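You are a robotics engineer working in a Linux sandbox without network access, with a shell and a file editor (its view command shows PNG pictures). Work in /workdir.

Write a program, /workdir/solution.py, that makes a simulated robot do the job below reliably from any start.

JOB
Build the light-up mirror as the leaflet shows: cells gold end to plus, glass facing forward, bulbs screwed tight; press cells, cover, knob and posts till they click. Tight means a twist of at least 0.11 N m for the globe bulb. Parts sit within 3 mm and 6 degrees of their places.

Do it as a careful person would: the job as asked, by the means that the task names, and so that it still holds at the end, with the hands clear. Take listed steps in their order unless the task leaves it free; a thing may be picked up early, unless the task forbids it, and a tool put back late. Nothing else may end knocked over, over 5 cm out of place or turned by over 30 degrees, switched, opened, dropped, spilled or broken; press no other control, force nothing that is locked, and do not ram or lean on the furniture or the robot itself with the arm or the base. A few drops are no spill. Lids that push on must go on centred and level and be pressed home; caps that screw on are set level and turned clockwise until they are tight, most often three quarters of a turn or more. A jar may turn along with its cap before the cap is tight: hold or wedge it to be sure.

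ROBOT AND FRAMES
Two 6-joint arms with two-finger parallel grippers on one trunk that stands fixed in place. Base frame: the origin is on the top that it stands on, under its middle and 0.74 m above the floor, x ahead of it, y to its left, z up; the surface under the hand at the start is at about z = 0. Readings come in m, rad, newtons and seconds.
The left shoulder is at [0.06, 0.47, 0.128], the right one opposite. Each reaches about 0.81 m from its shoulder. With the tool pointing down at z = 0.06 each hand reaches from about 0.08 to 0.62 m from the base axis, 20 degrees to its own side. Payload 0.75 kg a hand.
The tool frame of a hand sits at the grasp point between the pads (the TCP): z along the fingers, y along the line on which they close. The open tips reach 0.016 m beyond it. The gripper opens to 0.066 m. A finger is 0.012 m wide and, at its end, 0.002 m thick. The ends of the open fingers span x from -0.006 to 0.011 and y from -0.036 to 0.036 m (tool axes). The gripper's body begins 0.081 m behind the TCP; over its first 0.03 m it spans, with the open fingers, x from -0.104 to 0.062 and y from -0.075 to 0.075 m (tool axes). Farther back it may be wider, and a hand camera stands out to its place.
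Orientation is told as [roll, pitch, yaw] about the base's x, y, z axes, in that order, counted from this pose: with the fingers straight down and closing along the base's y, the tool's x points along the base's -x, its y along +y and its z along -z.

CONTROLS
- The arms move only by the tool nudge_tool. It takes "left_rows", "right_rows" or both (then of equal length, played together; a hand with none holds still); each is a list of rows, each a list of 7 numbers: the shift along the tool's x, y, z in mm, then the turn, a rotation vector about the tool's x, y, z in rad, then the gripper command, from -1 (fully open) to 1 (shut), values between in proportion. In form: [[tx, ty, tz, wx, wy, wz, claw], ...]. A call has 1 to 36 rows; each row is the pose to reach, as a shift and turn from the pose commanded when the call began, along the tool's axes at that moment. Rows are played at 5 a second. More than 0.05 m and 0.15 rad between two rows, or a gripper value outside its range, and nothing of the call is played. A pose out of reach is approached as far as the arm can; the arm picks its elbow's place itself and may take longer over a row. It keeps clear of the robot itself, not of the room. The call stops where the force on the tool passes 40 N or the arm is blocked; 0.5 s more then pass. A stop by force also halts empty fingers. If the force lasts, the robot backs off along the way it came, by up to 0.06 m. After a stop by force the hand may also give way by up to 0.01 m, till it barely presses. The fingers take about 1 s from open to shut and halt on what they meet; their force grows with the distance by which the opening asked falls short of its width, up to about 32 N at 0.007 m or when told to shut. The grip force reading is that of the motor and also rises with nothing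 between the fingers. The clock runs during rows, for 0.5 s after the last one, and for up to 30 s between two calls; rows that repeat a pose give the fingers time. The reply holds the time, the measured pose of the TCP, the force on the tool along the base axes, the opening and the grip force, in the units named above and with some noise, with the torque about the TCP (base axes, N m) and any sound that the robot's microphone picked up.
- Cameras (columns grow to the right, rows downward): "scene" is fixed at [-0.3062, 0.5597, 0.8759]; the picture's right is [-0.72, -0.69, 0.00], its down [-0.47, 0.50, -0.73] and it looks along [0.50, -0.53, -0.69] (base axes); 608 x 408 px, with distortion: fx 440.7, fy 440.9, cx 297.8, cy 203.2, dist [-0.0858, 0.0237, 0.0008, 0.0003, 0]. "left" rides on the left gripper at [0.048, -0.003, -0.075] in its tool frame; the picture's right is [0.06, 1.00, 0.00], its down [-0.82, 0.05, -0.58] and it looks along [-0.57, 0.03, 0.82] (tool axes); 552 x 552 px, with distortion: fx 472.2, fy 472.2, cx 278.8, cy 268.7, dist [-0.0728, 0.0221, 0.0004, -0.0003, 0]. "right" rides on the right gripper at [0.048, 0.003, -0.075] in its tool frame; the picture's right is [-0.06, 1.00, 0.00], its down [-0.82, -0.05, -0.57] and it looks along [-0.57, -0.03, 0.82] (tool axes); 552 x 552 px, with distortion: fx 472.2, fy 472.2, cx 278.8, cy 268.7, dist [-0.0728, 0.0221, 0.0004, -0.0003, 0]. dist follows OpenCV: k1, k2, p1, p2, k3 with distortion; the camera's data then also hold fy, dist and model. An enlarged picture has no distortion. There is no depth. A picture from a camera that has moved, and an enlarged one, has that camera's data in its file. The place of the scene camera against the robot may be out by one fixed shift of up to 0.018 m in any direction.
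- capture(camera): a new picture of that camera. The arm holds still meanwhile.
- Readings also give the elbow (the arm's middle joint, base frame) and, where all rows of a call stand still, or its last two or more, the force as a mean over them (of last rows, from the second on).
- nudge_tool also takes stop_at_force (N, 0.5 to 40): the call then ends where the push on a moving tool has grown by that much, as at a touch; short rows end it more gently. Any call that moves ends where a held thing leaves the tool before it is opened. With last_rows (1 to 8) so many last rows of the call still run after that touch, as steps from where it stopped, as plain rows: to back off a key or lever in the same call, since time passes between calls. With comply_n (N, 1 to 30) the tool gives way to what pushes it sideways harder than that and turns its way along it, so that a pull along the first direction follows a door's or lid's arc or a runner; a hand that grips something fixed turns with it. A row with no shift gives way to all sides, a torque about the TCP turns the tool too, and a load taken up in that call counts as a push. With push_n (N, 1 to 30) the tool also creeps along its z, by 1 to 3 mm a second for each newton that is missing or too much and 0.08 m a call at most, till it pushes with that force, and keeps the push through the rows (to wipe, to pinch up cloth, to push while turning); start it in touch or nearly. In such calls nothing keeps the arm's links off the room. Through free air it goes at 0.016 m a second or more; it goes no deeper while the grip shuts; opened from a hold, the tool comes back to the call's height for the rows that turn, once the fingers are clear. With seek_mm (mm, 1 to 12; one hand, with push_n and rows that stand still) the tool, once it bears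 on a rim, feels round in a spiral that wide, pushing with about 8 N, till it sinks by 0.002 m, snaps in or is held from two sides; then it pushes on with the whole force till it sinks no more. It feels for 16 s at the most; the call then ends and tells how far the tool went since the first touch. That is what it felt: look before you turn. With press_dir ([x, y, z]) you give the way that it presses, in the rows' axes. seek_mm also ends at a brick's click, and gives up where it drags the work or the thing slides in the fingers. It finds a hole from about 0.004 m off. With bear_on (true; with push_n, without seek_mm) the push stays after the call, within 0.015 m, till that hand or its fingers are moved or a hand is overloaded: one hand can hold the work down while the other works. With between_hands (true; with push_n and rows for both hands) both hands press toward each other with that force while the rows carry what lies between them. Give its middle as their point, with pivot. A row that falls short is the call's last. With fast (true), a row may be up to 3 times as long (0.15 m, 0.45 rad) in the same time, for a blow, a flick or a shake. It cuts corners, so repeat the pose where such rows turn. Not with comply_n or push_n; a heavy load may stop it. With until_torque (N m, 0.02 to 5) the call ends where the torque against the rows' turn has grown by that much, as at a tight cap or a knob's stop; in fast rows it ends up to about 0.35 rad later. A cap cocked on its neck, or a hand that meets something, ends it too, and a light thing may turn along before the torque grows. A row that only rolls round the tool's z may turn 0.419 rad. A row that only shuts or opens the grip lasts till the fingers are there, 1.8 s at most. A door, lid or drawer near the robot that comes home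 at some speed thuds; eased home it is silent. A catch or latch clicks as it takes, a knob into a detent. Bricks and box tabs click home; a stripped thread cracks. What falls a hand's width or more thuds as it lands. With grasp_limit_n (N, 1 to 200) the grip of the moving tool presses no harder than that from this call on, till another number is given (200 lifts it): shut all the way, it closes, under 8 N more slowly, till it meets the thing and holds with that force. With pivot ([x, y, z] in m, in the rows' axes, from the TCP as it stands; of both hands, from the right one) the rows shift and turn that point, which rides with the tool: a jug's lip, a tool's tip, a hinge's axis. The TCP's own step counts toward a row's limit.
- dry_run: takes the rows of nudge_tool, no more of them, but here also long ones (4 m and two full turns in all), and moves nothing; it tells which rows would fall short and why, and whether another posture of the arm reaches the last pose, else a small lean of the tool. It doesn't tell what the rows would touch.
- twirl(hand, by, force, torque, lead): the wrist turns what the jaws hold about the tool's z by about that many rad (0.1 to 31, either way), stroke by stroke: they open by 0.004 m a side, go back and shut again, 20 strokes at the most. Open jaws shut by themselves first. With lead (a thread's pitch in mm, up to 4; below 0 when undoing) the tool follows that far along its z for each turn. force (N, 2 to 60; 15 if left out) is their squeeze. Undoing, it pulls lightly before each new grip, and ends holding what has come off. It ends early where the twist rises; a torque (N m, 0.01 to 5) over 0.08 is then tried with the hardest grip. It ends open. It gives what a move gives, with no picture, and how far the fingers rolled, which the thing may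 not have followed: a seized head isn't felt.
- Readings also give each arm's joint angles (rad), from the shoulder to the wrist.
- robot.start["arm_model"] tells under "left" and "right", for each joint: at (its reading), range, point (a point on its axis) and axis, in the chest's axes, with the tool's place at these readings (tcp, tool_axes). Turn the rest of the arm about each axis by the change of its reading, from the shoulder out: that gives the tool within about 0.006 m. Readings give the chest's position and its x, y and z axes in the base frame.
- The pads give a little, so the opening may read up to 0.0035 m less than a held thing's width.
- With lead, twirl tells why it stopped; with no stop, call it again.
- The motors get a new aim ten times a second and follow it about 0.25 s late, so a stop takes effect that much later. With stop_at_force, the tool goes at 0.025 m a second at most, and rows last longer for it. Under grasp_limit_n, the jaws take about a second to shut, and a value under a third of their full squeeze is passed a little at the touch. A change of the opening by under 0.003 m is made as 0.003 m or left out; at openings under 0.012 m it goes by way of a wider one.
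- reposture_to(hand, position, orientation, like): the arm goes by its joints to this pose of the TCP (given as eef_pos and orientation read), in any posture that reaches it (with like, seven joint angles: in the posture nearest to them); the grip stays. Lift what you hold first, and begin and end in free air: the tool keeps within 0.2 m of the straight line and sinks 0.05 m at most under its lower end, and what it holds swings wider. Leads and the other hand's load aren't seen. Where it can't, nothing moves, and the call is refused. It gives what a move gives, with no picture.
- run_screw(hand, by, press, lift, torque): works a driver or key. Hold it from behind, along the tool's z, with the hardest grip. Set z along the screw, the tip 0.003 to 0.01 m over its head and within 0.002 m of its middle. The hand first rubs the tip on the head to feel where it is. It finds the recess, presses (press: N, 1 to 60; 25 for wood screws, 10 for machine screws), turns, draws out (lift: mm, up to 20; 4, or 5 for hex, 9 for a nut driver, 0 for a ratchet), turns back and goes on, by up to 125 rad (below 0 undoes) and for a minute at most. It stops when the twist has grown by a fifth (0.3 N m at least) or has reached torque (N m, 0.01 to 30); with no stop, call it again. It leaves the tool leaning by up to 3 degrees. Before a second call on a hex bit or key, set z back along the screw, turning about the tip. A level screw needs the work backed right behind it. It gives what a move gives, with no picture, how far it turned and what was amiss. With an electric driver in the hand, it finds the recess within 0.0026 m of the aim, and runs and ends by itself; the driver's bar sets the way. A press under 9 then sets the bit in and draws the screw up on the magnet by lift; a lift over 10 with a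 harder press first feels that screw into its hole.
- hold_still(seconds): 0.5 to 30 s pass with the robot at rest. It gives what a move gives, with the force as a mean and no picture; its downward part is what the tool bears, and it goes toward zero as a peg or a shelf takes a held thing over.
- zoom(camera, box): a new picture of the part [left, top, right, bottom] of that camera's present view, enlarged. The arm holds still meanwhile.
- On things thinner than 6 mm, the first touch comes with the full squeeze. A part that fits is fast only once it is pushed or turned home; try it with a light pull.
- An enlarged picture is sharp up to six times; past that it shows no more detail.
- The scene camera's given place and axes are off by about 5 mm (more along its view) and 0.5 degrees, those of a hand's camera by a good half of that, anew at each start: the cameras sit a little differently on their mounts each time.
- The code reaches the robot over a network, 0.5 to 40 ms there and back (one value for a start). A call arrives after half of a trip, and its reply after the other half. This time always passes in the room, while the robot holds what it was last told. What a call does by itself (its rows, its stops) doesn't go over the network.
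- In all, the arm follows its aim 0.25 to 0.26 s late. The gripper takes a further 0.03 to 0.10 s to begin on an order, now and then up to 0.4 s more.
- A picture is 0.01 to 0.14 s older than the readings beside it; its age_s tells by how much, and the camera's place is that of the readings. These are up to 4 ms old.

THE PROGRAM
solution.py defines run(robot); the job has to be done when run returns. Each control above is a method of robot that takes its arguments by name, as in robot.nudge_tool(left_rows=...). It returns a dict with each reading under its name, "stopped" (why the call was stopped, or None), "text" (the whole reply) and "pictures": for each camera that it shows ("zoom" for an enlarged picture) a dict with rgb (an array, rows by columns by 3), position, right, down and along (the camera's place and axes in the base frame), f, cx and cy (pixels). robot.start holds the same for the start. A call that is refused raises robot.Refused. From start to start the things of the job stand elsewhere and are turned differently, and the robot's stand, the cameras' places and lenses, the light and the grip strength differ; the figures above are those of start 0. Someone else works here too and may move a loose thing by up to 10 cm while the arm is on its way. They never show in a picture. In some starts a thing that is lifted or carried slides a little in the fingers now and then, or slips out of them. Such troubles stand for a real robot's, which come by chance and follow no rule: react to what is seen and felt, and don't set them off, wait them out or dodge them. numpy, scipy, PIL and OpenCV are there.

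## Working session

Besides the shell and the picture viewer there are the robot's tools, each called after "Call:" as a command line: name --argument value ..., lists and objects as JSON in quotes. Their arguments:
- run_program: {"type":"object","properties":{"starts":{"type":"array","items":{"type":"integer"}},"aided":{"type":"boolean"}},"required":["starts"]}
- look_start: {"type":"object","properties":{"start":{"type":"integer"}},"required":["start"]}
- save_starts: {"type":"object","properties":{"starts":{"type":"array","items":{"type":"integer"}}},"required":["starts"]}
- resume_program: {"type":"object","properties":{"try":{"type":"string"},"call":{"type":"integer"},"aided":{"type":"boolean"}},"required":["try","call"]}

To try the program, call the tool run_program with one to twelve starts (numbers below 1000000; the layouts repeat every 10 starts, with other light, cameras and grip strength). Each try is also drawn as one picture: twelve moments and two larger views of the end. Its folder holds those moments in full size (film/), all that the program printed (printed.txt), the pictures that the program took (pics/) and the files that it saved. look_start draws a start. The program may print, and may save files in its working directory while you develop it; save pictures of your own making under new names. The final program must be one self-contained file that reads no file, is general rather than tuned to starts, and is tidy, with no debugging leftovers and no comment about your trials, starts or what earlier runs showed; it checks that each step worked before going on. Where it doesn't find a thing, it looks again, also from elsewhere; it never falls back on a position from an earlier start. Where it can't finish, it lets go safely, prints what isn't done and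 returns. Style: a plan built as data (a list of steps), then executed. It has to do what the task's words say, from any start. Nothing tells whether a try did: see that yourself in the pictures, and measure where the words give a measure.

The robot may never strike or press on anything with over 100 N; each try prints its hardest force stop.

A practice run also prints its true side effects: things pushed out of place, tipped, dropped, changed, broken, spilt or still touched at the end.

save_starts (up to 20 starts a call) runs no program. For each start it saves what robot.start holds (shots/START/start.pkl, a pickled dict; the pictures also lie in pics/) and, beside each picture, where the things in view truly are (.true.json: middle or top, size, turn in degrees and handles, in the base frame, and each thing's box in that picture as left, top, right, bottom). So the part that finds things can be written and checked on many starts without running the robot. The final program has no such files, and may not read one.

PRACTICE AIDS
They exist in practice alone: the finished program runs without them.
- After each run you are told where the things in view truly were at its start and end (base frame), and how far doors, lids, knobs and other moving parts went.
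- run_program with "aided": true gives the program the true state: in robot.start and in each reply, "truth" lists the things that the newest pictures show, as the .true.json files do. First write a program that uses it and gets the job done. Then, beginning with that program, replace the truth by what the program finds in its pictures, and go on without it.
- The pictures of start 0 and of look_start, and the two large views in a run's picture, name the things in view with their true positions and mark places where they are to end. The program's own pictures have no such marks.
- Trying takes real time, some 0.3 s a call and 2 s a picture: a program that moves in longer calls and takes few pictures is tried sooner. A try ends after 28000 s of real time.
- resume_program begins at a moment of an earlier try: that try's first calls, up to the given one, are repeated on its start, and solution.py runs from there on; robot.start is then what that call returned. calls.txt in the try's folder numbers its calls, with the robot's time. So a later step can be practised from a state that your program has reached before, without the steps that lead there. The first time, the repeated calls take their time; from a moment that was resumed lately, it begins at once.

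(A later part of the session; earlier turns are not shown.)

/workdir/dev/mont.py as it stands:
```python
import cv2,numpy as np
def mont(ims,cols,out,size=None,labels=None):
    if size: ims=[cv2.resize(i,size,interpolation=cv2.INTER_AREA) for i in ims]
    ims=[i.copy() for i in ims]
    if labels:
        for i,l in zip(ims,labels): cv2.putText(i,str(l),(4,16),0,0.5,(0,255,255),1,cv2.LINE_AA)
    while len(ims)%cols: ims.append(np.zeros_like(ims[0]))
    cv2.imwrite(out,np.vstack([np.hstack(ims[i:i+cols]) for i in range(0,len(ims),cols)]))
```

```bash
cd /workdir; sed -n 330,630p src/s1_core.py; cat src/dbg.py
```

```text
    @property
    def pose(self):
        return self.locate()[0]

    @property
    def middle(self):
        points = self.shape.corners()
        return apply(self.pose, (points.min(0) + points.max(0)) / 2)

    def hang(self, parent, world_pose, deviation, axes=None):
        self.parent = parent
        self.link.reset(inverse(parent.pose) @ world_pose if parent else world_pose, np.zeros(6))
        self.loosen(deviation, axes)

    def loosen(self, deviation, axes=None):
        """Allows for a motion along and about these axes of the world, or else along and about its own."""
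        self.link.loosen(deviation, np.eye(4) if axes is None else inverse(self.pose) @ axes)


class Camera(Thing):
    def __init__(self, belief, name, shot, parent, parent_pose, deviation):
        place = frame(shot["right"], shot["down"], shot["along"], np.array(shot["position"]) * 1000)
        super().__init__(belief, name, None, parent, inverse(parent_pose) @ place, deviation)
        self.focal, self.centre = shot["f"], np.array([shot["cx"], shot["cy"]])
        self.size = np.array(shot["rgb"].shape[1::-1])


@dataclass
class Sight:
    """How well a picture bears out a thing's believed pose."""
    length: float = 0.0     # pixels of outline in view
    edges: float = 0.0      # the share of them that lies on edges
    colour: float = 1.0     # the share of its coloured spots that have their colour

    @property
    def quality(self):
        return self.edges * (0.4 + 0.6 * self.colour)

    @property
    def good(self):
        return self.length > 40 and self.edges > (0.42 if self.colour > 0.4 else 0.72)


class Vision:
    """Takes pictures and corrects the belief by them."""

    def __init__(self, cell):
        self.cell, self.belief, self.arms, self.things = cell, cell.belief, cell.arms, cell.things

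    def snap(self, camera, focus=None, span=None):
        """A picture of the whole view, or of about span mm round the point focus."""
        low, high = np.zeros(2), camera.size
        if focus is not None:
            point = apply(inverse(camera.pose), focus)
            share = np.clip(span * camera.focal / max(point[2], 1) / camera.size.min(), 0.2, 1)
            middle = point[:2] / max(point[2], 1) * camera.focal + camera.centre
            size = np.round(camera.size * share)
            low = np.clip(np.round(middle - size / 2), 0, camera.size - size)
            high = low + size
        self.cell.come_to_rest()
        reply = self.cell.call("zoom", camera=camera.name, box=[int(v) for v in (*low, *high)])
        return Picture(camera, reply["pictures"]["zoom"])

    def _in_view(self, picture, thing, place, point_sets):
        """For each set of points of a thing at that place: which are in the picture and not hidden."""
        camera = picture.camera.pose
        points = apply(place, np.vstack(point_sets))
        local = apply(inverse(camera), points)
        free = (local[:, 2] > 30) & picture.shows(picture.project(local))
        bodies = [(place if t is thing else t.pose, t.shape.solids) for t in self.things if t.known or t is thing]
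        bodies += [body for arm in self.arms if thing in self.things for body in arm.bodies(picture.camera)]
        free[free] = unhidden(camera[:3, 3], points[free], bodies)
        return np.split(free, np.cumsum([len(s) for s in point_sets])[:-1])

    def _visible(self, picture, thing, place):
        """Masks of the visible points of a thing's outline and of each of its colours."""
        points, _ = thing.shape.outline(apply(inverse(place), picture.camera.pose[:3, 3]))
        outline, *spots = self._in_view(picture, thing, place, [points, *thing.shape.spots.values()])
        return outline, dict(zip(thing.shape.spots, spots))

    @staticmethod
    def _trace(picture, thing, place, mask):
        """World points, pixels, normals and pixel lengths of the masked points of an outline."""
        camera = picture.camera.pose
        points, directions = thing.shape.outline(apply(inverse(place), camera[:3, 3]))
        to_camera = inverse(camera) @ place
        pixels = picture.project(apply(to_camera, points[mask]))
        along = picture.project(apply(to_camera, points[mask] + 0.1 * directions[mask])) - pixels
        length = norm(along, axis=1) + 1e-9
        normals = along[:, ::-1] * (-1, 1) / length[:, None]
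        return apply(place, points[mask]), pixels, normals, length * 10 * thing.shape.step

    @staticmethod
    def _gradient(picture, points, normals):
        """Pixels that each world point moves along its normal, per world motion."""
        camera = picture.camera.pose
        local = apply(inverse(camera), points)
        pull = np.c_[normals, -(normals * local[:, :2]).sum(1) / local[:, 2]] * picture.focal / local[:, 2:]
        pull = pull @ camera[:3, :3].T
        return np.c_[pull, np.cross(points, pull)]

    def _solve(self, picture, prior, terms):
        """One step of the iterated filter. Returns the covariance that goes with the new mean."""
        count = len(prior)
        total, pull = np.zeros((count, count)), np.zeros(count)
        for thing, points, gradient, misses, weights in terms:
            relative = thing.locate()[1] - picture.camera.locate()[1]
            information = gradient.T @ (gradient * weights[:, None])
            to_world = adjoint(pose(points.mean(0)))
            floor = to_world @ np.diag(spread(0.08, 0.08) ** 2) @ to_world.T
            temper = np.linalg.inv(np.eye(6) + information @ floor)
            total += relative.T @ temper @ information @ relative
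            pull += relative.T @ temper @ gradient.T @ (weights * misses)
        cov = np.linalg.solve(np.eye(count) + self.belief.cov @ total, self.belief.cov)
        self.belief.mean = prior + cov @ (pull + total @ (self.belief.mean - prior))
        return (cov + cov.T) / 2

    def _align(self, picture, things, prior, widest):
        """Draws the outlines onto the picture's edges, within an ever narrower band."""
        cov, masks, bands = self.belief.cov, {}, {}
        for turn in range(9):
            terms = []
            for thing in things:
                place, jacobian = thing.locate()
                if turn in (0, 4):
                    masks[thing] = self._visible(picture, thing, place)[0]
                if masks[thing].sum() < 8:
                    continue
                points, pixels, normals, lengths = self._trace(picture, thing, place, masks[thing])
                gradient = self._gradient(picture, points, normals)
                if thing not in bands:
                    relative = jacobian - picture.camera.locate()[1]
                    doubt = (gradient @ (relative @ self.belief.cov @ relative.T) * gradient).sum(1)
                    bands[thing] = np.clip(1.3 * np.sqrt(doubt.mean()), 1.5, widest)
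                band = bands[thing] ** max(0, 1 - turn / 7)
                offsets, strengths = picture.edges(pixels, normals, int(2.5 * band) + 1)
                shares = strengths * np.exp(-0.5 * (offsets / band) ** 2)
                trust = shares.sum(1) / (shares.sum(1) + 0.01)
                misses = (shares * offsets).sum(1) / (shares.sum(1) + 1e-12)
                terms.append((thing, points, gradient, misses, trust * (lengths / 4).clip(0, 1) / (4 * band ** 2)))
            cov = self._solve(picture, prior, terms)
        return cov

    def judge(self, picture, thing):
        place = thing.pose
        outline, spots = self._visible(picture, thing, place)
        if outline.sum() < 8:
            return Sight()
        _, pixels, normals, lengths = self._trace(picture, thing, place, outline)
        offsets, strengths = picture.edges(pixels, normals, 2)
        slack = max(1.3, 0.4 * np.percentile(lengths, 80) / thing.shape.step)
        hits = ((abs(offsets) < slack) & (strengths > 0)).any(1)
        to_camera, matches = inverse(picture.camera.pose) @ place, []
        for colour, mask in spots.items():
            if mask.any():
                column, row = picture.project(apply(to_camera, thing.shape.spots[colour][mask])).astype(int).T
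                matches += list(picture.colour_map(colour)[row, column])
        return Sight(lengths.sum(), lengths @ hits / lengths.sum(), np.mean(matches) if len(matches) > 3 else 1.0)

    def fit(self, picture, things=None, start=None, widest=14):
        """Corrects the belief by the things that the picture bears out, and tells how well it shows each."""
        things = [t for t in things or self.things if t.known]
        prior, sights = self.belief.mean.copy(), {}
        things = [t for t in things if self._visible(picture, t, t.pose)[0].sum() >= 8]
        while things:
            self.belief.mean = (prior if start is None else start).copy()
            cov = self._align(picture, things, prior, widest)
            sights.update({t: self.judge(picture, t) for t in things})
            if all(sights[t].good for t in things):
                self.belief.cov = cov
                break
            things = [t for t in things if sights[t].good]
            self.belief.mean = prior.copy()
        return defaultdict(Sight, sights)

    def look(self, camera, focus=None, span=None):
        return self.fit(self.snap(camera, focus, span))

    def search(self, picture, things, plane, reach, angles, step):
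        """The likeliest motions of a group of things along the x-y plane of the frame plane."""
        to_camera = inverse(picture.camera.pose)
        slack = step * picture.focal / max(apply(to_camera, plane[:3, 3])[2], 60)
        colours = sorted({colour for thing in things for colour in thing.shape.spots})
        maps = np.concatenate([picture.edge_maps(slack), *[picture.colour_map(c)[None] for c in colours]])
        maps = np.pad(maps, ((0, 0), (1, 1), (1, 1)), constant_values=0.3).astype(np.float32)
        grid = [np.arange(-r, r + step / 2, step) for r in np.ones(2) * reach]
        shifts = np.stack(np.meshgrid(*grid, [0]), -1).reshape(-1, 3)
        seen_shifts = np.float32(shifts @ (to_camera @ plane)[:3, :3].T)
        twins = [t.middle for t in self.things if t.name == things[0].name and t.known and t is not things[0]]
        found, middle = [], things[0].middle
        for angle in angles:
            motion = plane @ turned(Z, angle) @ inverse(plane)
            points, layers, weights = self._probes(picture, things, motion, colours)
            pixels = picture.project(np.float32(apply(to_camera, points)) + seen_shifts[:, None])
            pixels = np.clip(pixels + 1.5, 0, picture.size + 1).astype(int)
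            scores = maps[layers, pixels[..., 1], pixels[..., 0]] @ weights
            for twin in twins:
                scores[norm(apply(inverse(plane), [apply(motion, middle), twin]).T @ (1, -1) + shifts, axis=1) < 14] = 0
            for _ in range(2 if len(angles) > 1 else 4):
                best = scores.argmax()
                found.append((scores[best], plane @ pose(shifts[best], Z * angle) @ inverse(plane)))
                scores[norm(shifts - shifts[best], axis=1) < 4 * step] = 0
        return [motion for _, motion in sorted(found, key=lambda item: -item[0])]

    def _probes(self, picture, things, motion, colours):
        """A thinned set of the points that the things would show, each with its map and weight."""
        eye = picture.camera.pose[:3, 3]
        bodies = [(motion @ thing.pose, thing.shape.solids) for thing in things]
        edges, spots = [], []
        for thing, (place, _) in zip(things, bodies):
            own_eye = apply(inverse(place), eye)
            sets = [thing.shape.outline(own_eye)[0], *thing.shape.spots.values()]
            masks = [unhidden(eye, apply(place, points), bodies) for points in sets]
            points, _, normals, lengths = self._trace(picture, thing, place, masks[0])
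            edges.append(np.c_[points, np.round(np.arctan2(*normals.T[::-1]) * 8 / np.pi) % 8, lengths])
            for colour, own, mask in zip(thing.shape.spots, sets[1:], masks[1:]):
                spots.append(np.c_[apply(place, own), np.tile((8 + colours.index(colour), 1), (len(own), 1))][mask])
        probes = []
        for group, count, share in ((edges, 170, 0.65), (spots, 50, 0.35)):
            if sum(map(len, group)):
                group = np.vstack(group)
                group = group[::len(group) // count + 1]
                probes.append(np.c_[group[:, :4], share * group[:, 4] / group[:, 4].sum()])
        probes = np.vstack(probes)
        return probes[:, :3], probes[:, 3].astype(int), probes[:, 4]

    def _mean_for(self, picture, things, motion):
        """The likeliest errors with which the things would appear as if they had made that motion."""
        prior = self.belief.mean.copy()
        to_camera = inverse(picture.camera.pose) @ motion
        marks = {t: t.shape.corners()[::len(t.shape.corners()) // 16 + 1] for t in things}
        aims = {t: picture.project(apply(to_camera @ t.pose, marks[t])) for t in things}
        for _ in range(4):
            terms = []
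            for thing in things:
                points = apply(thing.pose, marks[thing])
                misses = aims[thing] - picture.project(apply(inverse(picture.camera.pose), points))
                points, normals = points.repeat(2, 0), np.tile(np.eye(2), (len(points), 1))
                weights = picture.shows(aims[thing]).repeat(2) / 4.0
                terms.append((thing, points, self._gradient(picture, points, normals), misses.ravel(), weights))
            self._solve(picture, prior, terms)
        mean, self.belief.mean = self.belief.mean, prior
        return mean

    def remember(self, thing):
        """A function that brings back what is believed now, with the present place of thing."""
        mean, cov, anchor, parent = self.belief.mean.copy(), self.belief.cov.copy(), thing.link.anchor, thing.parent

        def bring_back():
            self.belief.mean, self.belief.cov, thing.link.anchor, thing.parent = mean.copy(), cov.copy(), anchor, parent
        return bring_back

    def acquire(self, picture, things, plane, reach, angles, step, deviation=None, bar=0.0):
        """Searches for a group of things and tells the quality of the match, or 0 if none is above bar.
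        With a deviation (in the axes of plane), the first of them is taken to have moved;
        without, the miss is put down to the errors of arm and camera."""
        first, place, was_known = things[0], things[0].pose, [t.known for t in things]
        for thing in things:
            thing.known = True
        undo, results = self.remember(first), []
        tried = [apply(place, first.shape.corners())] if bar else []
        for motion in self.search(picture, things, plane, reach, angles, step):
            marks = apply(motion @ place, first.shape.corners())
            if len(tried) == 4 or any(abs(marks - other).max() < 1.5 * step for other in tried):
                continue
            tried.append(marks)
            if deviation is None:
                sights = self.fit(picture, things, self._mean_for(picture, things, motion), widest=7)
            else:
                first.hang(first.parent, motion @ place, deviation, motion @ plane)
                sights = self.fit(picture, things, widest=7)
            if sights[first].good:
                quality = np.average([sights[t].quality for t in things], weights=[sights[t].length for t in things])
                results += [(quality, self.remember(first))] if quality > bar else []
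            undo()
        if not results:
            for thing, known in zip(things, was_known):
                thing.known = known
        quality, adopt = max(results, key=lambda result: result[0], default=(0, undo))
        adopt()
        return quality

    def follow(self, picture, thing, plane):
        """Fits the picture. If it shows thing poorly, tries whether that has slid along plane, or also turned."""
        sights = self.fit(picture)
        for angles in (np.zeros(1), np.arange(-24, 25, 3) * DEG):
            old, undo = sights[thing], self.remember(thing)
            if old.length < 40 or old.edges > 0.82:
                break
            self.acquire(picture, [thing], plane, 20, angles, 2, 1.5 * SLIDE, max(0.5, old.quality + 0.1))
            new = self.judge(picture, thing)
            if new.quality > 0.5 and new.length * (new.edges - 0.3) > 1.2 * old.length * (old.edges - 0.3):
                sights[thing] = new
            else:
                undo()
        return sights


import pickle, time, os, traceback
np.set_printoptions(precision=2, suppress=True, linewidth=170)
DBG = dict(n=0, tag='', log=[], keep=False, dir='.')
def overlay(vision, picture, sights=None):
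    im = picture.rgb[..., ::-1].copy()
    for t in ([t for t in vision.things if t.known] + [t for t in (sights or {}) if t not in vision.things]):
        m = vision._visible(picture, t, t.pose)[0]
        if m.sum() < 2: continue
        px = vision._trace(picture, t, t.pose, m)[1].round().astype(int)
        im[px[:, 1], px[:, 0]] = (0, 255, 0) if sights is None or sights[t].good else (0, 0, 255)
    return im if picture.camera.name == 'scene' else im[::-1, ::-1].copy()
def said(sights): return ' '.join(f'{t.name[:6]}:{s.length:.0f}/{s.edges:.2f}/{s.colour:.2f}' + ('' if s.good else '!') for t, s in sights.items() if s.length > 0)
def record(vision, picture, sights, what=''):
    DBG['n'] += 1; n = DBG['n']
    ok, jpg = cv2.imencode('.jpg', overlay(vision, picture, sights), [1, 90])
    cam = picture.camera
    DBG['log'].append(dict(n=n, tag=DBG['tag'], what=what, cam=cam.name, over=jpg, raw=cv2.imencode('.png', picture.rgb)[1] if DBG['keep'] else cv2.imencode('.jpg', picture.rgb, [1, 93])[1],
        f=picture.focal, c=picture.centre, pose=cam.pose, text=said(sights or {}),
        things=[(t.name, t.pose, sights[t].good if sights else None, getattr(t.parent, 'name', getattr(t.parent, 'side', None))) for t in vision.things if t.known],
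        arms=[(a.pose, a.width, a.joints) for a in vision.arms], truth=DBG.get('last', {}).get('truth'), call=vision.cell.robot.n))
    note(f'  #{n} {cam.name[0]} {what}', said(sights or {}))
_fit, _acq = Vision.fit, Vision.acquire
def fit_(self, picture, things=None, start=None, widest=14):
    s = _fit(self, picture, things, start, widest)
    if not DBG.get('in'): record(self, picture, s)
    return s
def acq_(self, picture, things, *a, **k):
    DBG['in'] = True; t = time.time()
    r = _acq(self, picture, things, *a, **k); DBG['in'] = False
    if r or not k.get('bar', a[5] if len(a) > 5 else 0): record(self, picture, defaultdict(Sight, {t: self.judge(picture, t) for t in things if t.known}), f'acquire {things[0].name} {r:.2f} {time.time()-t:.0f}s')
    return r
Vision.fit, Vision.acquire = fit_, acq_
_cal = Cell.calibrate
def cal_(self, arm):
    DBG['in'] = True; _cal(self, arm); DBG['in'] = False
Cell.calibrate = cal_
def calsum():
    c = sorted(DBG.pop('cal'), key=lambda r: -r[0]); best = c[0]
    other = next((r for r in c if norm(r[1] - best[1]) > 1.5), c[-1])
    return f"{best[0]:.2f} {best[1].round(1)} x{sum(norm(r[1] - best[1]) < 0.7 for r in c)} next {other[0]:.2f} {other[1].round(1)}"
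def show(m): return np.r_[m[:3, 3], rotation_vector(m) / DEG].round(1)
TXT = []
def dump():
    pickle.dump(DBG.get('calls'), open(DBG['dir'] + '/calls.pkl', 'wb'))
    pickle.dump(DBG['log'], open(DBG['dir'] + '/log.pkl', 'wb')); open(DBG['dir'] + '/dbg.txt', 'w').write('\n'.join(TXT) + '\n')
_call = Cell.call
def call_(self, control, **k):
    r = _call(self, control, **k)
    if control != 'zoom': DBG['reply'] = r
    for a in self.arms:
        if a.side + '_rows' in k and a.command is not None:
            row = k[a.side + '_rows'][-1]; _, piv, ax = a._chain(a.joints); m = a._chain(a.joints)[0]
            J = np.c_[np.cross(ax, m[:3, 3] - piv) / 1000, ax]
            DBG.setdefault('calls', []).append(dict(n=self.robot.n, tag=DBG['tag'], side=a.side, cmd=a._invert(a.command @ pose(row[:3], row[3:6]), a.joints), q=a.joints, aim=a.aim, rows=len(k[a.side + '_rows']),
                tau=J @ np.r_[r[a.side + '_ft_force'], r[a.side + '_wrist_torque']], F=r[a.side + '_ft_force'], J=J))
    odd = {a: b for a, b in r.items() if not any(w in a for w in ('eef', 'orient', 'force', 'torque', 'width', 'joint', 'elbow', 'chest', 'clock', 'text', 'pictures', 'truth', 'arm_model', 'allow', 'so far', 'stopped in')) and b}
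    if control == 'zoom': odd = {a: b for a, b in odd.items() if a == 'heard'}
    if odd: note('   !', self.robot.n, control, {a: b for a, b in odd.items() if not a.startswith('stop') or a == 'stopped'})
    return r
Cell.call = call_
_print = print
def note(*a):
    if len(a) == 1 and a[0] is None: return
    s = ' '.join(str(np.round(x, 2)) if isinstance(x, float) else str(x) for x in a); TXT.append(s.replace('array', ''))
    if DBG.get('echo'): _print(TXT[-1])
def print(*a): note('PRINT', *a); _print(*a)
class Counter:
    def __init__(self, robot, start, n): self.robot, self.start, self.n, self.Refused = robot, start, n, robot.Refused
    def __getattr__(self, name):
        def f(**k):
            self.n += 1
            DBG['last'] = getattr(self.robot, name)(**k)
            return DBG['last']
        return f
ARMKEYS = 'joints aim lag trend command drag opening adrift width'.split()
def save_state(cell, k):
    nodes = cell.things + cell.arms + [cell.table]
    st = {a: b for a, b in cell.robot.start.items() if a != 'pictures'}
    st['pictures'] = {n: {**p, 'rgb': p['rgb'].shape} if not isinstance(p['rgb'], tuple) else p for n, p in cell.robot.start['pictures'].items()}
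    DBG.setdefault('states', {})[k] = dict(call=cell.robot.n, start=st, mean=cell.belief.mean.copy(), cov=cell.belief.cov.astype(np.float64).copy(),
        things=[(t.link.anchor.copy(), t.known, nodes.index(t.parent) if t.parent else None) for t in cell.things],
        arms=[{a: np.copy(getattr(arm, a)) if isinstance(getattr(arm, a), np.ndarray) else getattr(arm, a) for a in ARMKEYS} for arm in cell.arms],
        backdrop=[(p, s.corners) for p, s in cell.backdrop])
    pickle.dump(DBG['states'], open(DBG['dir'] + '/states.pkl', 'wb'))
def restore(cell, S):
    nodes = cell.things + cell.arms + [cell.table]
    cell.belief.mean, cell.belief.cov = S['mean'], S['cov']
    for t, (a, k, p) in zip(cell.things, S['things']): t.link.anchor, t.known, t.parent = a, k, (None if p is None else nodes[p])
    for arm, d in zip(cell.arms, S['arms']): arm.__dict__.update(d)
    cell.backdrop = [(p, Solid(c)) for p, c in S['backdrop']]
STATE = None
def only(robot): return range(17)
_attempt, _bearings, _assign, _run = Fitting.attempt, get_bearings, assign, run
def attempt_(self):
    cell, k = self.cell, DBG['fittings'].index(self)
    if not self.troubles: save_state(cell, k)
    DBG['tag'] = f"{k}{self.part.name}"; note('==', k, self.part.name, self.action, 'call', cell.robot.n, DBG.get('reply', {}).get('clock'))
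    _attempt(self)
    if self.done: save_state(cell, k + 1)
    dump()
Fitting.attempt = attempt_
def assign(cell):
    DBG['fittings'] = fs = _assign(cell)
    for k, f in enumerate(fs): f.finished = bool(STATE and k < STATE['k'])
    return [f for k, f in enumerate(fs) if k in only(cell.robot) and not f.finished]
def get_bearings(cell):
    DBG['cell'] = cell
    if STATE: restore(cell, STATE)
    else: _bearings(cell); note([show(h.pose) for h in cell.holders])
def run(robot):
    t = time.time(); start, n = robot.start, 0
    if STATE:
        start, n = dict(STATE['start']), STATE['call']
        start['pictures'] = {a: {**p, 'rgb': np.zeros(p['rgb'], np.uint8)} for a, p in start['pictures'].items()}
    try: _run(Counter(robot, start, n))
    except Exception as e: TXT.append(traceback.format_exc()); _print('EXC', DBG['tag'], repr(e))
    _print('real', int(time.time() - t), 'pics', DBG['n']); dump()
def tell(job, w):
    arm = job.arm; r = DBG['reply']
    return f"{w} j6 {arm.joints[5]:.2f} T {r[arm.side + '_wrist_torque'][2]} w {arm.width:.1f} {arm.pose[:3, 3] - (job.part.pose @ job.grasp)[:3, 3]}"
```

```bash
cd /workdir; cat dev/txt.sh; ls runs/026_start42; cat runs/026_start42/printed.txt | head -30; grep -n "16 magn" runs/026_start42/dbg.txt; awk '/== 16/{f=1} f' runs/026_start42/dbg.txt | cut -c1-220 | head -70
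```

```text
#!/bin/sh
# txt.sh RUN [from-pattern] : dbg text without picture lines
f=$(ls -d /workdir/runs/$1* | head -1)/dbg.txt
sed -n "/${2:-==}/,\$p" $f | grep -v '^  #' | grep -v '^  File\|^    [ a-zA-Z~^]\|^Traceback' | sed 's/  */ /g' | cut -c1-${3:-150}
calls.pkl
calls.txt
dbg.txt
film
film.png
log.pkl
pics
printed.txt
solution.py
states.pkl
knob: it is not where it was
magnifier: the left arm was stopped
magnifier: the magnifier is not to be seen
magnifier: the magnifier is not to be seen
magnifier: it is not where it was
magnifier: the magnifier is not to be seen
magnifier: the magnifier is not to be seen
magnifier: it is not where it was
giving up: the magnifier cannot be fitted
not done: set magnifier
real 3454 pics 294
567:== 16 magnifier set call 928 1784.6
623:== 16 magnifier set call 979 1901.2
656:== 16 magnifier set call 998 1974.3
689:== 16 magnifier set call 1011 2033.0
711:== 16 magnifier set call 1018 2072.8
744:== 16 magnifier set call 1037 2138.3
777:== 16 magnifier set call 1050 2195.5
== 16 magnifier set call 928 1784.6
grasp left -15/0 [ -4.5   0.   77.1 178.5  -0.   23.5] [-30. -92.   6.   0.   0.   0.]
  #183 l  plinth:763/0.93/0.99 frame :336/1.00/1.00 cover:845/0.90/1.00 post:730/0.96/1.00 magnif:395/0.82/0.97
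   steady [0.56 3.03 0.26] [ -7.6  -13.22  11.6    1.12  -5.54 -12.39]
   steady [-0.99  0.83 -0.77] [ 0.08 -1.52  4.43  3.06 -1.31 -8.64]
   steady [0.57 1.32 0.08] [-6.15 -6.74  5.68  2.45 -4.45 -8.21]
   steady [ 0.39  1.52 -0.88] [-4.4  -1.53  4.97  0.83 -1.82 -3.77]
   steady [0.41 0.72 0.43] [-1.3  -0.41 -0.57 -1.57  3.53 -2.78]
  #184 l  plinth:665/0.98/1.00 frame :425/1.00/1.00 post:45/0.90/1.00 magnif:573/0.87/0.93
fetch miss [0.4  0.93 0.1 ]
at grasp [ 1.49  1.21 -0.71]
  #185 l  plinth:1039/0.72/1.00 frame :279/1.00/1.00 cover:589/0.92/1.00 post:515/0.91/1.00 magnif:748/0.50/0.54
held 52.9 [-0.2 -1.2 -0.8 -0.   1.1  1. ]
  #186 l  plinth:537/0.93/1.00 bulb t:324/1.00/1.00 knob:342/0.87/0.54 magnif:735/0.44/0.01!
held 52.8 [-0.2 -1.2 -0.8 -0.   1.1  1. ]
  #187 r  plinth:1886/0.76/0.88 bulb t:307/1.00/1.00 frame :208/0.87/1.00 cover:379/0.91/1.00 knob:313/0.93/0.50 post:1719/0.96/1.00 mirror:53/0.29/1.00! rail:113/0.42/1.00 magnif:620/0.49/0.26!
  #188 r acquire magnifier 0.62 1s magnif:634/0.89/0.49
held 52.9 [ 3.6 -1.3 11.7 -0.  -1.6  0.7]
  #189 r  plinth:2099/0.65/0.96 cover:105/0.38/1.00! knob:785/0.92/0.44 magnif:973/0.91/1.00
  #190 r  plinth:1257/0.75/0.99 bulb t:311/1.00/1.00 frame :177/0.98/0.96 cover:493/0.90/0.97 knob:293/0.97/0.59 post:1304/0.91/1.00 post:566/0.91/1.00 mirror:66/0.93/1.00 rail:35/0.80/1.00! magnif:1083/0.98/0.66
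held 52.8 [ 3.1 -1.4 11.3 -0.2 -2.5  0.4]
  #191 r  plinth:863/0.46/1.00 cover:86/0.00/1.00! knob:573/0.96/0.49 post:331/0.80/1.00 post:161/1.00/1.00 mirror:125/1.00/1.00 magnif:1287/0.98/1.00
   steady [-2.78  0.88 -2.79] [  2.42 -28.07  61.05   5.5  -39.95  14.66]
   steady [-4.3  -0.45 -3.16] [  4.18 -13.51  34.56   7.45 -25.68   7.81]
   steady [-3.28 -2.8  -3.06] [  5.8   -9.73  28.59   0.82 -29.7    8.17]
   steady [-0.54 -5.12 -1.42] [ -0.3   -5.76  15.22   3.63 -29.4   -0.33]
   steady [-0.17 -6.57 -3.  ] [  0.64  -0.38  11.11   0.5  -32.12   5.44]
   steady [-0.37 -7.42 -1.92] [  0.42  -1.83  10.07   1.79 -33.77   4.53]
   steady [-0.68 -6.44 -2.31] [  1.88 -11.14  29.31  -0.05 -43.84   5.88]
   steady [  0.46 -12.74   9.39] [ -1.99 -10.1  -11.66   4.3  -31.69   0.06]
  #192 r  plinth:1093/0.57/1.00 cover:80/0.38/1.00! knob:545/0.96/0.49 post:243/1.00/1.00 post:70/1.00/1.00 mirror:120/1.00/1.00 magnif:827/0.78/1.00
hover [ -0.83 -11.33  35.69]
   steady [ 0.73 -9.83  1.54] [  0.67  -0.42  -2.78  -2.46 -31.83  -2.73]
   steady [ 0.02 -9.94  3.91] [ -0.83  -1.43 -10.06   3.02 -25.46   2.27]
   ! 979 nudge_tool {'stopped': 'stopped in row 5 (left hand): the held thing left the tool; the commanded pose is now the measured one'}
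Traceback (most recent call last):
  File "solution.py", line 1469, in attempt
    self.bring()
    ~~~~~~~~~~^^
  File "solution.py", line 1488, in bring
    self.insert()
    ~~~~~~~~~~~^^
  File "solution.py", line 1700, in insert
    arm.steady(pose(probe) @ self.above_seat(self.depth + 3), kind.play, marks)
    ~~~~~~~~~~^^^^^^^^^^^^^^^^^^^^^^^^^^^^^^^^^^^^^^^^^^^^^^^^^^^^^^^^^^^^^^^^^
  File "solution.py", line 1011, in steady
    self.settle(goal)
    ~~~~~~~~~~~^^^^^^
  File "solution.py", line 1003, in settle
    self.play([*np.linspace(self.aim, start, 4)[1:], *np.linspace(start, joints, 9), *[joints] * 3])
    ~~~~~~~~~^^^^^^^^^^^^^^^^^^^^^^^^^^^^^^^^^^^^^^^^^^^^^^^^^^^^^^^^^^^^^^^^^^^^^^^^^^^^^^^^^^^^^^^
  File "solution.py", line 955, in play
    raise Trouble(f"the {self.side} arm was stopped")
<run_path>.Trouble: the left arm was stopped

PRINT magnifier: the left arm was stopped
== 16 magnifier set call 979 1901.2
  #193 r  plinth:765/0.94/0.89 bulb t:601/0.98/1.00 frame :212/1.00/1.00 cover:509/0.97/1.00 knob:206/0.84/0.50 bulb:32/0.50/1.00! bulb:226/0.92/1.00 post:123/0.89/1.00 mirror:37/0.07/1.00! rail:476/0.78/1.00 magnif:289/
  #194 r acquire magnifier 0.48 2s magnif:334/0.62/0.63
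  #195 r acquire magnifier 0.48 2s magnif:366/0.63/0.62
  #196 r acquire magnifier 0.48 2s magnif:358/0.63/0.60
  #197 r  plinth:704/0.97/1.00 bulb t:879/1.00/1.00 cover:263/0.88/1.00 knob:174/0.80/0.47 bulb:105/0.92/1.00 bulb:136/0.84/1.00 bulb:140/0.91/1.00 bulb:145/0.84/0.97 post:433/0.93/1.00 post:238/0.93/1.00 rail:950/0.87/1
  #198 r acquire magnifier 0.00 2s magnif:416/0.00/0.06!
  #199 r acquire magnifier 0.00 2s magnif:521/0.06/0.04!
  #200 r acquire magnifier 0.00 2s magnif:486/0.07/0.03!
  #201 r  plinth:947/0.96/0.96 bulb t:465/1.00/1.00 frame :467/0.99/0.99 cover:404/0.91/1.00 knob:62/0.87/0.52 bulb:94/0.90/0.98 bulb:115/0.97/1.00 bulb:146/0.96/0.99 bulb:170/0.87/0.99 post:488/0.93/1.00 post:267/0.97/1
  #202 r acquire magnifier 0.00 2s magnif:277/0.01/0.15!
  #203 r acquire magnifier 0.00 3s magnif:367/0.15/0.24!
  #204 r acquire magnifier 0.00 3s magnif:335/0.17/0.41!
  #205 r  plinth:1061/0.92/0.70 bulb t:233/1.00/1.00 bulb:37/0.87/1.00! bulb:193/0.83/0.99 post:391/0.94/1.00 post:13/0.72/1.00! mirror:60/0.76/1.00 rail:451/0.79/0.91 magnif:394/0.13/0.00!
```

```bash
cd /workdir; awk '/== 0/{f=1} f' runs/026_start45/dbg.txt | cut -c1-220 | head -60
```

```text
== 0 cell press call 53 112.5
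grasp right 0/0 [   0.     2.5   12.   127.3 -127.3    0. ] [-9.5 62.  15.   0.   0.   0. ]
  #18 r  plinth:1739/0.90/1.00 bulb t:293/1.00/1.00 cell:669/0.95/0.75 cover:778/0.78/1.00 bulb:140/0.97/1.00
   steady [ 0.78 -2.13 -1.55] [-4.6   2.85  3.34 -1.77  1.33 -5.38]
   steady [ 1.28 -0.61  0.35] [-2.28 -0.15 -1.24 -4.91  2.83  3.89]
   steady [-0.46 -0.95 -1.09] [-3.17 -0.76  5.25  5.6  -4.21 -3.25]
   steady [-0.23 -0.22 -0.75] [ 1.81  1.67  1.28 -2.13 -1.49  3.27]
  #19 r  plinth:583/0.96/1.00 bulb t:174/0.96/1.00 cell:780/0.96/0.70 cover:368/1.00/1.00 bulb:112/0.98/1.00
fetch miss [-0.32 -0.48 -0.71]
at grasp [ 0.03 -0.04  0.92]
  #20 r  plinth:317/0.98/1.00 cell:702/0.99/0.81 cover:499/1.00/1.00 bulb:126/0.98/1.00
held 16.4 [-0.1 -0.2  0.9 -0.2  0.  -0. ]
   ! 71 nudge_tool {'stopped': 'stopped in row 6 (right hand): the held thing left the tool; the commanded pose is now the measured one'}
Traceback (most recent call last):
  File "solution.py", line 1469, in attempt
    self.bring()
    ~~~~~~~~~~^^
  File "solution.py", line 1488, in bring
    self.insert()
    ~~~~~~~~~~~^^
  File "solution.py", line 1688, in insert
    arm.travel(self.above_seat(self.depth + 25))
    ~~~~~~~~~~^^^^^^^^^^^^^^^^^^^^^^^^^^^^^^^^^^
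  File "solution.py", line 1069, in travel
    self.play(path + [joints])
    ~~~~~~~~~^^^^^^^^^^^^^^^^^
  File "solution.py", line 955, in play
    raise Trouble(f"the {self.side} arm was stopped")
<run_path>.Trouble: the right arm was stopped

PRINT cell: the right arm was stopped
== 0 cell press call 71 144.9
  #21 r  plinth:1695/0.89/0.87 bulb t:841/1.00/1.00 frame :228/0.85/1.00 cell:300/0.31/0.00! cell:135/0.97/0.79 cover:705/0.93/1.00 knob:256/0.87/0.94 bulb:139/1.00/1.00 bulb:135/1.00/1.00
  #22 r acquire cell 0.89 2s cell:248/0.99/0.82
  #23 r acquire cell 0.55 2s cell:272/0.66/0.72
  #24 r acquire cell 0.54 2s cell:265/0.62/0.76
Traceback (most recent call last):
  File "solution.py", line 1469, in attempt
    self.bring()
    ~~~~~~~~~~^^
  File "solution.py", line 1485, in bring
    self.choose_grasp()
    ~~~~~~~~~~~~~~~~~^^
  File "solution.py", line 1566, in choose_grasp
    raise Trouble("no grasp is within reach")
<run_path>.Trouble: no grasp is within reach

PRINT cell: no grasp is within reach
== 0 cell press call 78 154.3
  #25 r  plinth:1231/0.97/0.76 bulb t:412/1.00/1.00 cell:258/0.97/0.84 cell:317/0.97/0.80 cover:491/0.96/1.00 knob:39/0.75/0.98! bulb:165/1.00/1.00 bulb:53/1.00/1.00
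Traceback (most recent call last):
  File "solution.py", line 1469, in attempt
    self.bring()
    ~~~~~~~~~~^^
  File "solution.py", line 1485, in bring
    self.choose_grasp()
    ~~~~~~~~~~~~~~~~~^^
  File "solution.py", line 1566, in choose_grasp
    raise Trouble("no grasp is within reach")
<run_path>.Trouble: no grasp is within reach
```

```bash
cd /workdir; cat dev/see.py; python dev/see.py 026_start42 4 400 185 186 188 189 190 191 192 193
```

```text
import sys, pickle, cv2, numpy as np
sys.path.insert(0,'/workdir/dev')
from mont import mont
def load(run):
    import glob
    d=glob.glob(f'/workdir/runs/{run}*')[0] if '/' not in run else run
    return {e['n']:e for e in pickle.load(open(d+'/log.pkl','rb'))}
def img(e,raw=False):
    if raw:
        im=cv2.imdecode(e['raw'],1)[...,::-1]
        return im.copy() if e['cam']=='scene' else im[::-1,::-1].copy()
    return cv2.imdecode(e['over'],1)
if __name__=='__main__':
    L=load(sys.argv[1]); ims=[];labs=[]
    cols=int(sys.argv[2]); size=int(sys.argv[3])
    for a in sys.argv[4:]:
        raw=a.endswith('r'); n=int(a.rstrip('r'))
        im=img(L[n],raw); h,w=im.shape[:2]; s=size/max(h,w)
        im=cv2.resize(im,None,fx=s,fy=s,interpolation=cv2.INTER_AREA if s<1 else cv2.INTER_CUBIC)
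        o=np.zeros((size,size,3),np.uint8); o[:im.shape[0],:im.shape[1]]=im[:size,:size]
        cv2.putText(o,a,(4,16),0,0.55,(0,255,255),2); ims.append(o)
    while len(ims)%cols: ims.append(np.zeros_like(ims[0]))
    cv2.imwrite('/workdir/m1.png',np.vstack([np.hstack(ims[i:i+cols]) for i in range(0,len(ims),cols)]))
```

View /workdir/m1.png

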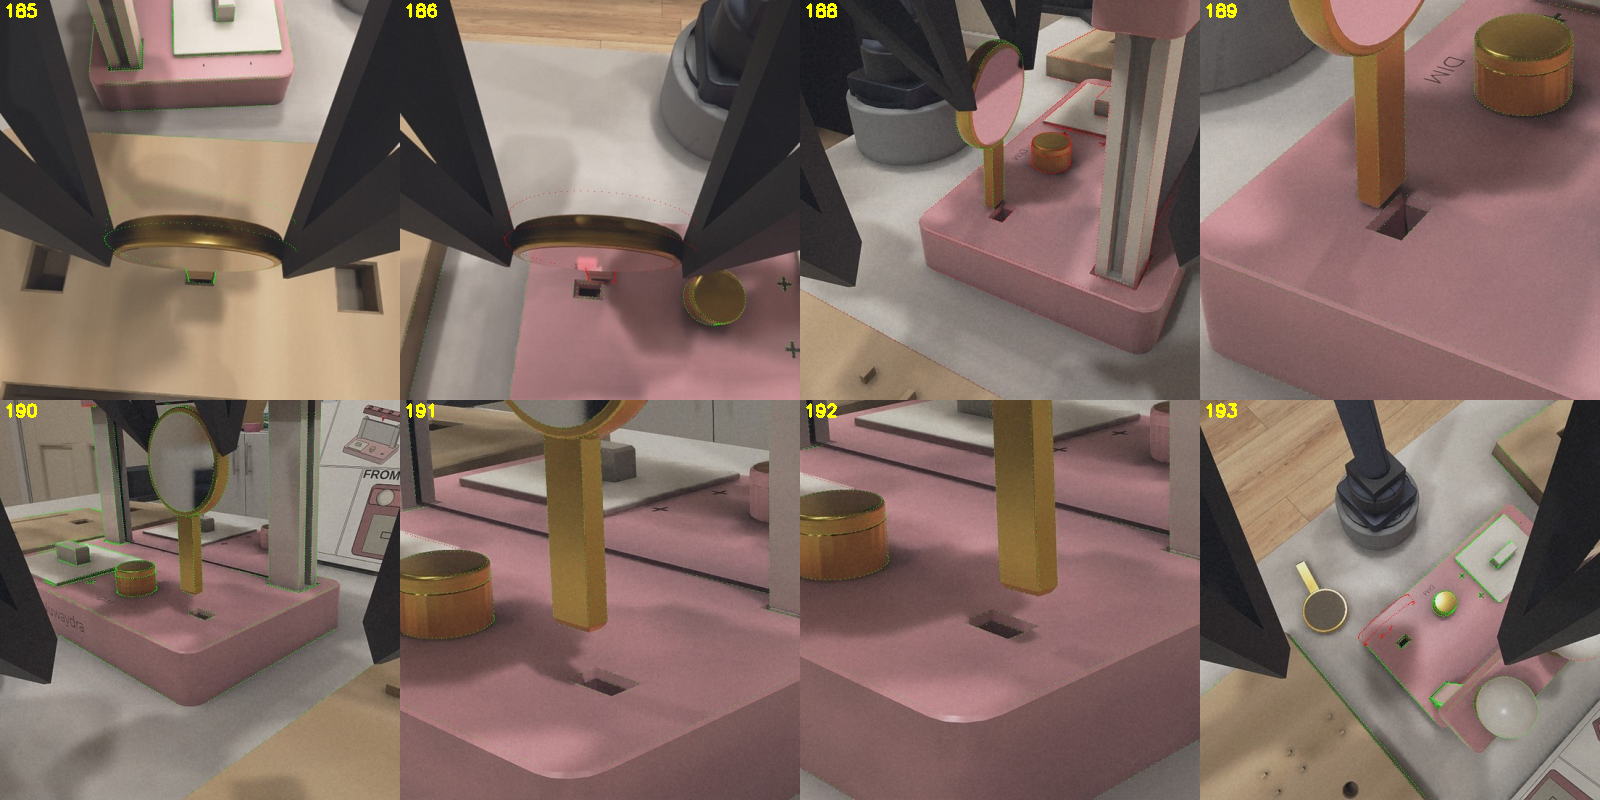

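```bash
cd /workdir; grep -l "held thing left" runs/*/dbg.txt runs/*/calls.txt 2>/dev/null | sort | uniq; for r in runs/02[2-6]*; do [ -f $r/dbg.txt ] && { echo -n "$(basename $r): "; awk '/^== /{s=$2 $3} /^held/{gsub(/[\[\]]/," "); d=sqrt(($3-a)^2+($4-b)^2+($5-c)^2); rr=sqrt(($6-e)^2+($7-f)^2+($8-g)^2); if(s!=ls){d=sqrt($3^2+$4^2+$5^2); rr=sqrt($6^2+$7^2+$8^2)}; if(d>4||rr>6) printf "%s(%s %s %s | %s %s %s) ", s,$3,$4,$5,$6,$7,$8; a=$3;b=$4;c=$5;e=$6;f=$7;g=$8;ls=s} /held thing left/{printf "OUT:%s ", s} /^grasp/{ls=""} END{print " last " s}' $r/dbg.txt; }; done
```

```text
runs/015_start2/dbg.txt
runs/026_start42/dbg.txt
runs/026_start45/dbg.txt
023_start14:  last 
023_start22:  last 
023_start23:  last 
023_start28:  last 
023_start6:  last 
023_start9:  last 
024_start30:  last 3knob
024_start31: 3knob(0.5 2.9 -4.6 | 0.3 -1.4 0.3)  last 3knob
024_start32: 3knob(0.2 -0.5 -5.1 | 1.4 -1.1 0.3)  last 3knob
024_start33: 3knob(-1.7 3.7 -1.8 | 10.2 3.6 0.4)  last 3knob
024_start34: 3knob(-0. -1.7 -5.2 | 1. -0.3 0.1)  last 3knob
024_start35: 3knob(1. 0.4 -0.4 | -12.1 8.6 0.4) 3knob(-0.7 -1.1 -5. | 1.5 -0.9 0.2)  last 3knob
024_start36:  last 3knob
024_start37: 3knob(-0.1 -0.5 -5.2 | 1.2 0.1 0.)  last 3knob
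024_start38: 3knob(1.4 2.5 -4.4 | 2.6 -1.7 0.) 3knob(5.7 7.7 -3.8 | 24. -14.3 0.1) 3knob(6.9 9.2 -7.2 | 44.8 -26.4 0.3) 3knob(9.4 13.7 -4.9 | 58.6 -33.8 -0.1)  last 3knob
024_start39: 3knob(0.4 6.6 -2. | 6.2 0.4 -0.1) 3knob(0.2 0.3 -4.7 | -0.2 0.5 -0.)  last 3knob
025_start30:  last 16magnifier
026_start40: 7rail(-0.1 5.9 0.7 | -0.3 0.1 -0.1)  last 16magnifier
026_start41: 16magnifier(4. -0.9 -0.6 | -0.4 -1.4 0.6)  last 16magnifier
026_start42: 16magnifier(3.6 -1.3 11.7 | -0. -1.6 0.7) OUT:16magnifier  last 16magnifier
026_start43:  last 16magnifier
026_start44:  last 16magnifier
026_start45: OUT:0cell  last 0cell
026_start46: 4post(-0.9 -2.7 -0.3 | -1. 0.5 0.1)  last 16magnifier
026_start47: 5post(0.5 -4.2 3.1 | -1.7 -0.2 -0.) 6mirror(-0.3 -0.1 12.9 | 0.9 0.8 -0.1) 7rail(0. -8. 0.6 | -0.1 -0.1 -0.1) 7rail(-0.6 -2. 0.1 | -4.8 0.9 -0.1)  last 16magnifier
026_start48: 6mirror(0.3 -7.2 1.3 | 0.7 0. 0.1) 6mirror(-1.3 13.7 1. | 1. 0.5 0.6) 6mirror(-0.6 -25.6 5.5 | -17.3 0.3 0.4) 7rail(0. 4.6 -0.2 | 0.1 0.3 -0.) 12bulb(2.7 4.1 -0.8 | 1.9 -1.5 -0.6) 12bulb(10.5 14.3 3.5 | 17.9 -13.9 0.) 12bulb(5.2 4.1 -1.6 | 1. -4.8 -0.5) 12bulb(11.6 13.5 4. | 14.2 -14.6 0.2)  last 7rail
026_start49:  last 16magnifier
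```

```bash
cd /workdir; cat runs/026_start48/printed.txt; sh dev/txt.sh 026_start48 "== 6" 150 | grep -v "steady\|  down\|^$" | head -120
```

```text
mirror: it did not stay in its seat
rail: it did not stay in its seat
bulb: the rail is not where it was
bulb: the right arm has no free way
bulb: the rail is not where it was
rail: no grasp is within reach
rail: no grasp is within reach
rail: no grasp is within reach
rail: no grasp is within reach
rail: no grasp is within reach
rail: no grasp is within reach
giving up: the rail cannot be fitted
not done: set rail, set bulb, screw bulb, set bulb, screw bulb, set magnifier
real 4888 pics 300
== 6 mirror set call 411 738.4
grasp left 18/0 [ -0. 0.1 113.4 117.6 117.6 -18.6] [45. 0. 30. 0. 0. 0.]
fetch miss [-0.42 0.06 0.67]
at grasp [-0.6 0.22 0.22]
held 5.0 [ 0.5 1. 0. 0.3 -0.1 0.1]
held 5.0 [ 0.4 1.3 0.1 0.5 -0.1 0. ]
held 5.0 [ 0.3 1.7 -0.3 0.8 -0.1 0.1]
held 5.0 [ 0.3 0.9 -0.6 0.8 -0.1 0. ]
hover [ -0.23 0.71 132.56 0.18 0.71 133.99]
 down [ -0.05 0.44 127.04 0.15 0.44 127.73] -0.43 []
 down [ 0.24 -0.54 121.76 0.55 -0.55 122.45] 0.03 []
 down [ -0.39 0.26 108.05 0.39 0.26 109.1 ] 0.32 []
 down [ 0.25 -0.03 93. 0.69 -0.03 93.84] -0.45 []
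 down [ 0.1 0.62 77.75 0.87 0.62 78.76] -1.22 []
 down [-0.42 0.88 65.17 0.63 0.87 65.98] -0.38 []
 down [ 0.25 -0.03 53.94 0.59 -0.03 53.79] 1.09 []
 down [ 0.71 1.07 33.45 0.88 1.06 36.04] -2.25 []
 down [ 0.41 0.78 20.82 0.87 0.77 22.83] -1.55 []
 down [0.26 1. 6.24 0.64 0.99 8.21] -1.96 []
 down [0.45 0.75 0.61 0.96 0.75 2.19] -0.39 []
 down [ 0.21 0.61 -0.02 0.94 0.6 1.19] 0.65 []
held 5.0 [ 0.3 -7.2 1.3 0.7 0. 0.1]
lowered [-0.42 8.43 -1.29 0.58 8.43 -0.79]
left [ 2.3 8. -0.9 0.2 -0.7 -0.4]
<run_path>.Trouble: it did not stay in its seat
PRINT mirror: it did not stay in its seat
== 6 mirror set call 473 841.6
grasp left 18/0 [ -0. 0.1 113.4 117.6 117.6 -18.6] [45. 0. 30. 0. 0. 0.]
fetch miss [ 0.33 -0.66 -1.28]
at grasp [ 0.26 -1.03 1.88]
held 5.0 [-0.4 -1.9 1. -0.3 0.3 -0.2]
held 5.0 [-0.4 -1.8 0.8 -0.2 0.3 -0.2]
held 5.0 [-0.8 0.6 0.5 0.6 0.4 0.3]
held 5.0 [-1.3 13.7 1. 1. 0.5 0.6]
hover [ -0.01 0.22 134.34 1.13 0.22 135.46]
 down [ 0.37 0.26 130.41 1.12 0.26 130.46] 0.89 []
 down [ 0.65 -0.94 132.09 1.3 -0.96 129.59] 5.06 []
 down [ -0.42 -2.31 129.3 0.83 -2.35 125.37] 6.61 []
 down [ -1.28 -3.73 124.69 0.56 -3.8 120.03] 7.21 []
 down [ -2.07 -5.18 121.72 -0.12 -5.29 115.79] 8.67 []
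 down [ -3.29 -6.72 117.32 -0.48 -6.86 110.5 ] 9.32 []
 down [ -4.81 -9.56 115.88 -0.86 -9.8 107.42] 11.54 []
held 5.0 [ -0.6 -25.6 5.5 -17.3 0.3 0.4]
lowered [ -6.57 31.77 88.75 -4.02 25.44 136.53]
hover [ -1.53 -0.85 133.55 -0.85 -0.85 134.34]
hover [ -1.04 0.57 133.99 -0.69 0.57 134.56]
 down [ -1.04 1.22 127.45 -1.12 1.22 128.05] -0.12 []
 down [ -0.4 -0.01 121.81 -0.56 -0.01 121.7 ] -0.12 []
 down [ -0.85 1.07 108.13 -0.36 1.07 108.44] 0.21 []
 down [-0.13 0.85 92.57 -0.15 0.85 92.89] -0.59 []
 down [ 0.25 0.78 78.75 0.47 0.78 79.44] -0.36 []
 down [ 0.65 0.67 63.93 1.15 0.67 64.99] -0.67 []
 down [ 0.37 1.11 49.41 1.06 1.11 50.44] -0.94 []
 down [ 1.07 0.83 36.03 1.09 0.83 37.02] -0.61 []
 down [ 0.25 0.98 19.86 0.33 0.98 20.77] -1.82 []
 down [0.65 0.99 7.78 1.21 0.99 8.63] -0.76 []
 down [ 0.59 1.01 -0.98 0.74 1. 0.02] -0.46 []
held 5.0 [ -0.3 -25.1 5.4 -17.3 0.2 0.4]
lowered [-0.35 1.21 -1.46 -0.08 1.2 -0.61]
left [ 0.5 1.2 -1. 0.4 -0.1 -0.4]
== 7 rail set call 565 985.2
grasp left 0/0 [ 0. -2.5 27. 127.3 127.3 0. ] [ 45. 0. 150.2 0. 0. 0. ]
fetch miss [-0.2 -0.83 0.53]
at grasp [-0.48 -1.21 -0.79]
held 31.9 [-0.1 0.3 -1.3 0.1 -0.1 -0. ]
held 31.9 [-0.1 0.2 -1.3 0.2 -0.2 -0. ]
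held 31.9 [-0. -0. -1.4 0.2 -0.3 -0. ]
held 31.9 [ 0.1 -0.3 -0.9 0.3 -0.3 -0.1]
hover [-0.95 0.05 14.7 -0.75 0.05 14.4 ]
 down [-1.31 -0.18 7.93 -0.96 -0.18 7.61] -0.06 []
 down [-1.37 -0.27 2.75 -0.9 -0.27 2.42] 0.54 []
 down [-1.14 -0.37 0.65 -0.61 -0.38 -0.1 ] 1.5 []
held 31.9 [ 0. 4.6 -0.2 0.1 0.3 -0. ]
lowered [-0.46 -5.53 0.11 0.07 -5.53 -0.38]
left [ 1.6 -4.3 -1. 0.4 -2.1 0.1]
<run_path>.Trouble: it did not stay in its seat
PRINT rail: it did not stay in its seat
== 7 rail set call 622 1082.4
grasp right 0/0 [ 0. 2.5 27. 127.3 -127.3 0. ] [ 45. 0. 150.2 0. 0. 0. ]
fetch miss [ 0.26 -0.42 -0.1 ]
at grasp [ 0.42 0.17 -1.35]
held 31.9 [ 0.1 0.2 -2.7 0.2 -1.2 0.2]
held 31.9 [ 0.3 0.2 -2.7 0.2 -1.6 0.2]
held 31.9 [ 0.4 0.1 -2.6 0.3 -1.9 0.2]
held 31.9 [ 0.5 0.3 -2.6 0.2 -2. 0.2]
hover [ 0.48 0.38 14.5 -0.02 0.38 14.16]
 down [ 0.46 0.07 7.65 -0.2 0.07 7.11] -0.62 []
 down [ 0.53 -0.28 1.67 0.08 -0.28 1.32] -0.52 []
 down [0.62 0.02 0.91 0.1 0.02 1.35] 1.06 []
 down [ 0.68 -0.26 0.45 -0.3 -0.27 1.86] 2.66 []
 down [ 0.64 -0.16 0.08 -0.39 -0.17 2.29] 4.26 []
 down [ 0.73 -0.08 -0.27 -0.36 -0.1 2.52] 5.82 []
 down [ 0.67 0.05 -0.75 -0.47 0.01 3.04] 7.38 []
 down [ 0.68 0.1 -0.83 -0.48 0.05 3.35] 9.03 []
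 down [ 0.56 0.18 -1.2 -0.26 0.12 3.58] 10.62 []
 down [ 0.57 0.43 -1.29 -0.27 0.36 3.89] 12.28 []
held 31.9 [ 0.5 0.8 -3. 1.3 -1.8 0.2]
lowered [ 0.45 -0.49 0.86 -0.31 -0.49 1.55]
left [ 0.5 -0.5 0.6 0.1 -0.1 -0. ]
== 8 bulb set call 697 1192.1
grasp right 28/0 [ -0.8 -1.3 48.7 -77.3 133.9 19.3] [ 0. 93. 23.5 0. 0. 0. ]
fetch miss [ 0.18 -0.21 1.23]
at grasp [ 0.72 0.51 -1.01]
held 31.0 [-0.1 -0.2 -1.4 -0.8 0.4 -0.4]
held 31.0 [-0.2 -0.4 -1.3 -0.8 0.4 -0.4]
held 31.0 [-0.1 -0.3 -1.2 -0.9 0.4 -0.4]
held 31.0 [-0.1 -0.2 -1.3 -0.5 0.3 -0.4]
hover [-0.49 -0.58 9.49]
 down [-0.8 0.19 5.63] 0.52 []
 down [-0.67 -0.16 -0.01] 0.7 []
held 31.0 [-0.1 -0.1 -1.4 -0.2 0.1 -0.4]
lowered [-0.75 -0.2 0.19]
left [-0. -0.2 0. -0.2 -0.1 0. ]
== 9 bulb screw call 746 1288.2
fetch miss [-0.49 0.52 0.35]
at grasp [ 0.05 -0.83 1.67]
stroke j6 -1.39 T 0.08 w 31.3 [-0.3 0.52 0.29]
stroke j6 -1.39 T 0.05 w 31.3 [-0.2 0.93 0.78]
stroke j6 -1.38 T 0.07 w 31.3 [-0.41 0.99 -1.22]
stroke j6 -1.39 T 0.06 w 31.6 [-1. 0.97 -2.12]
```

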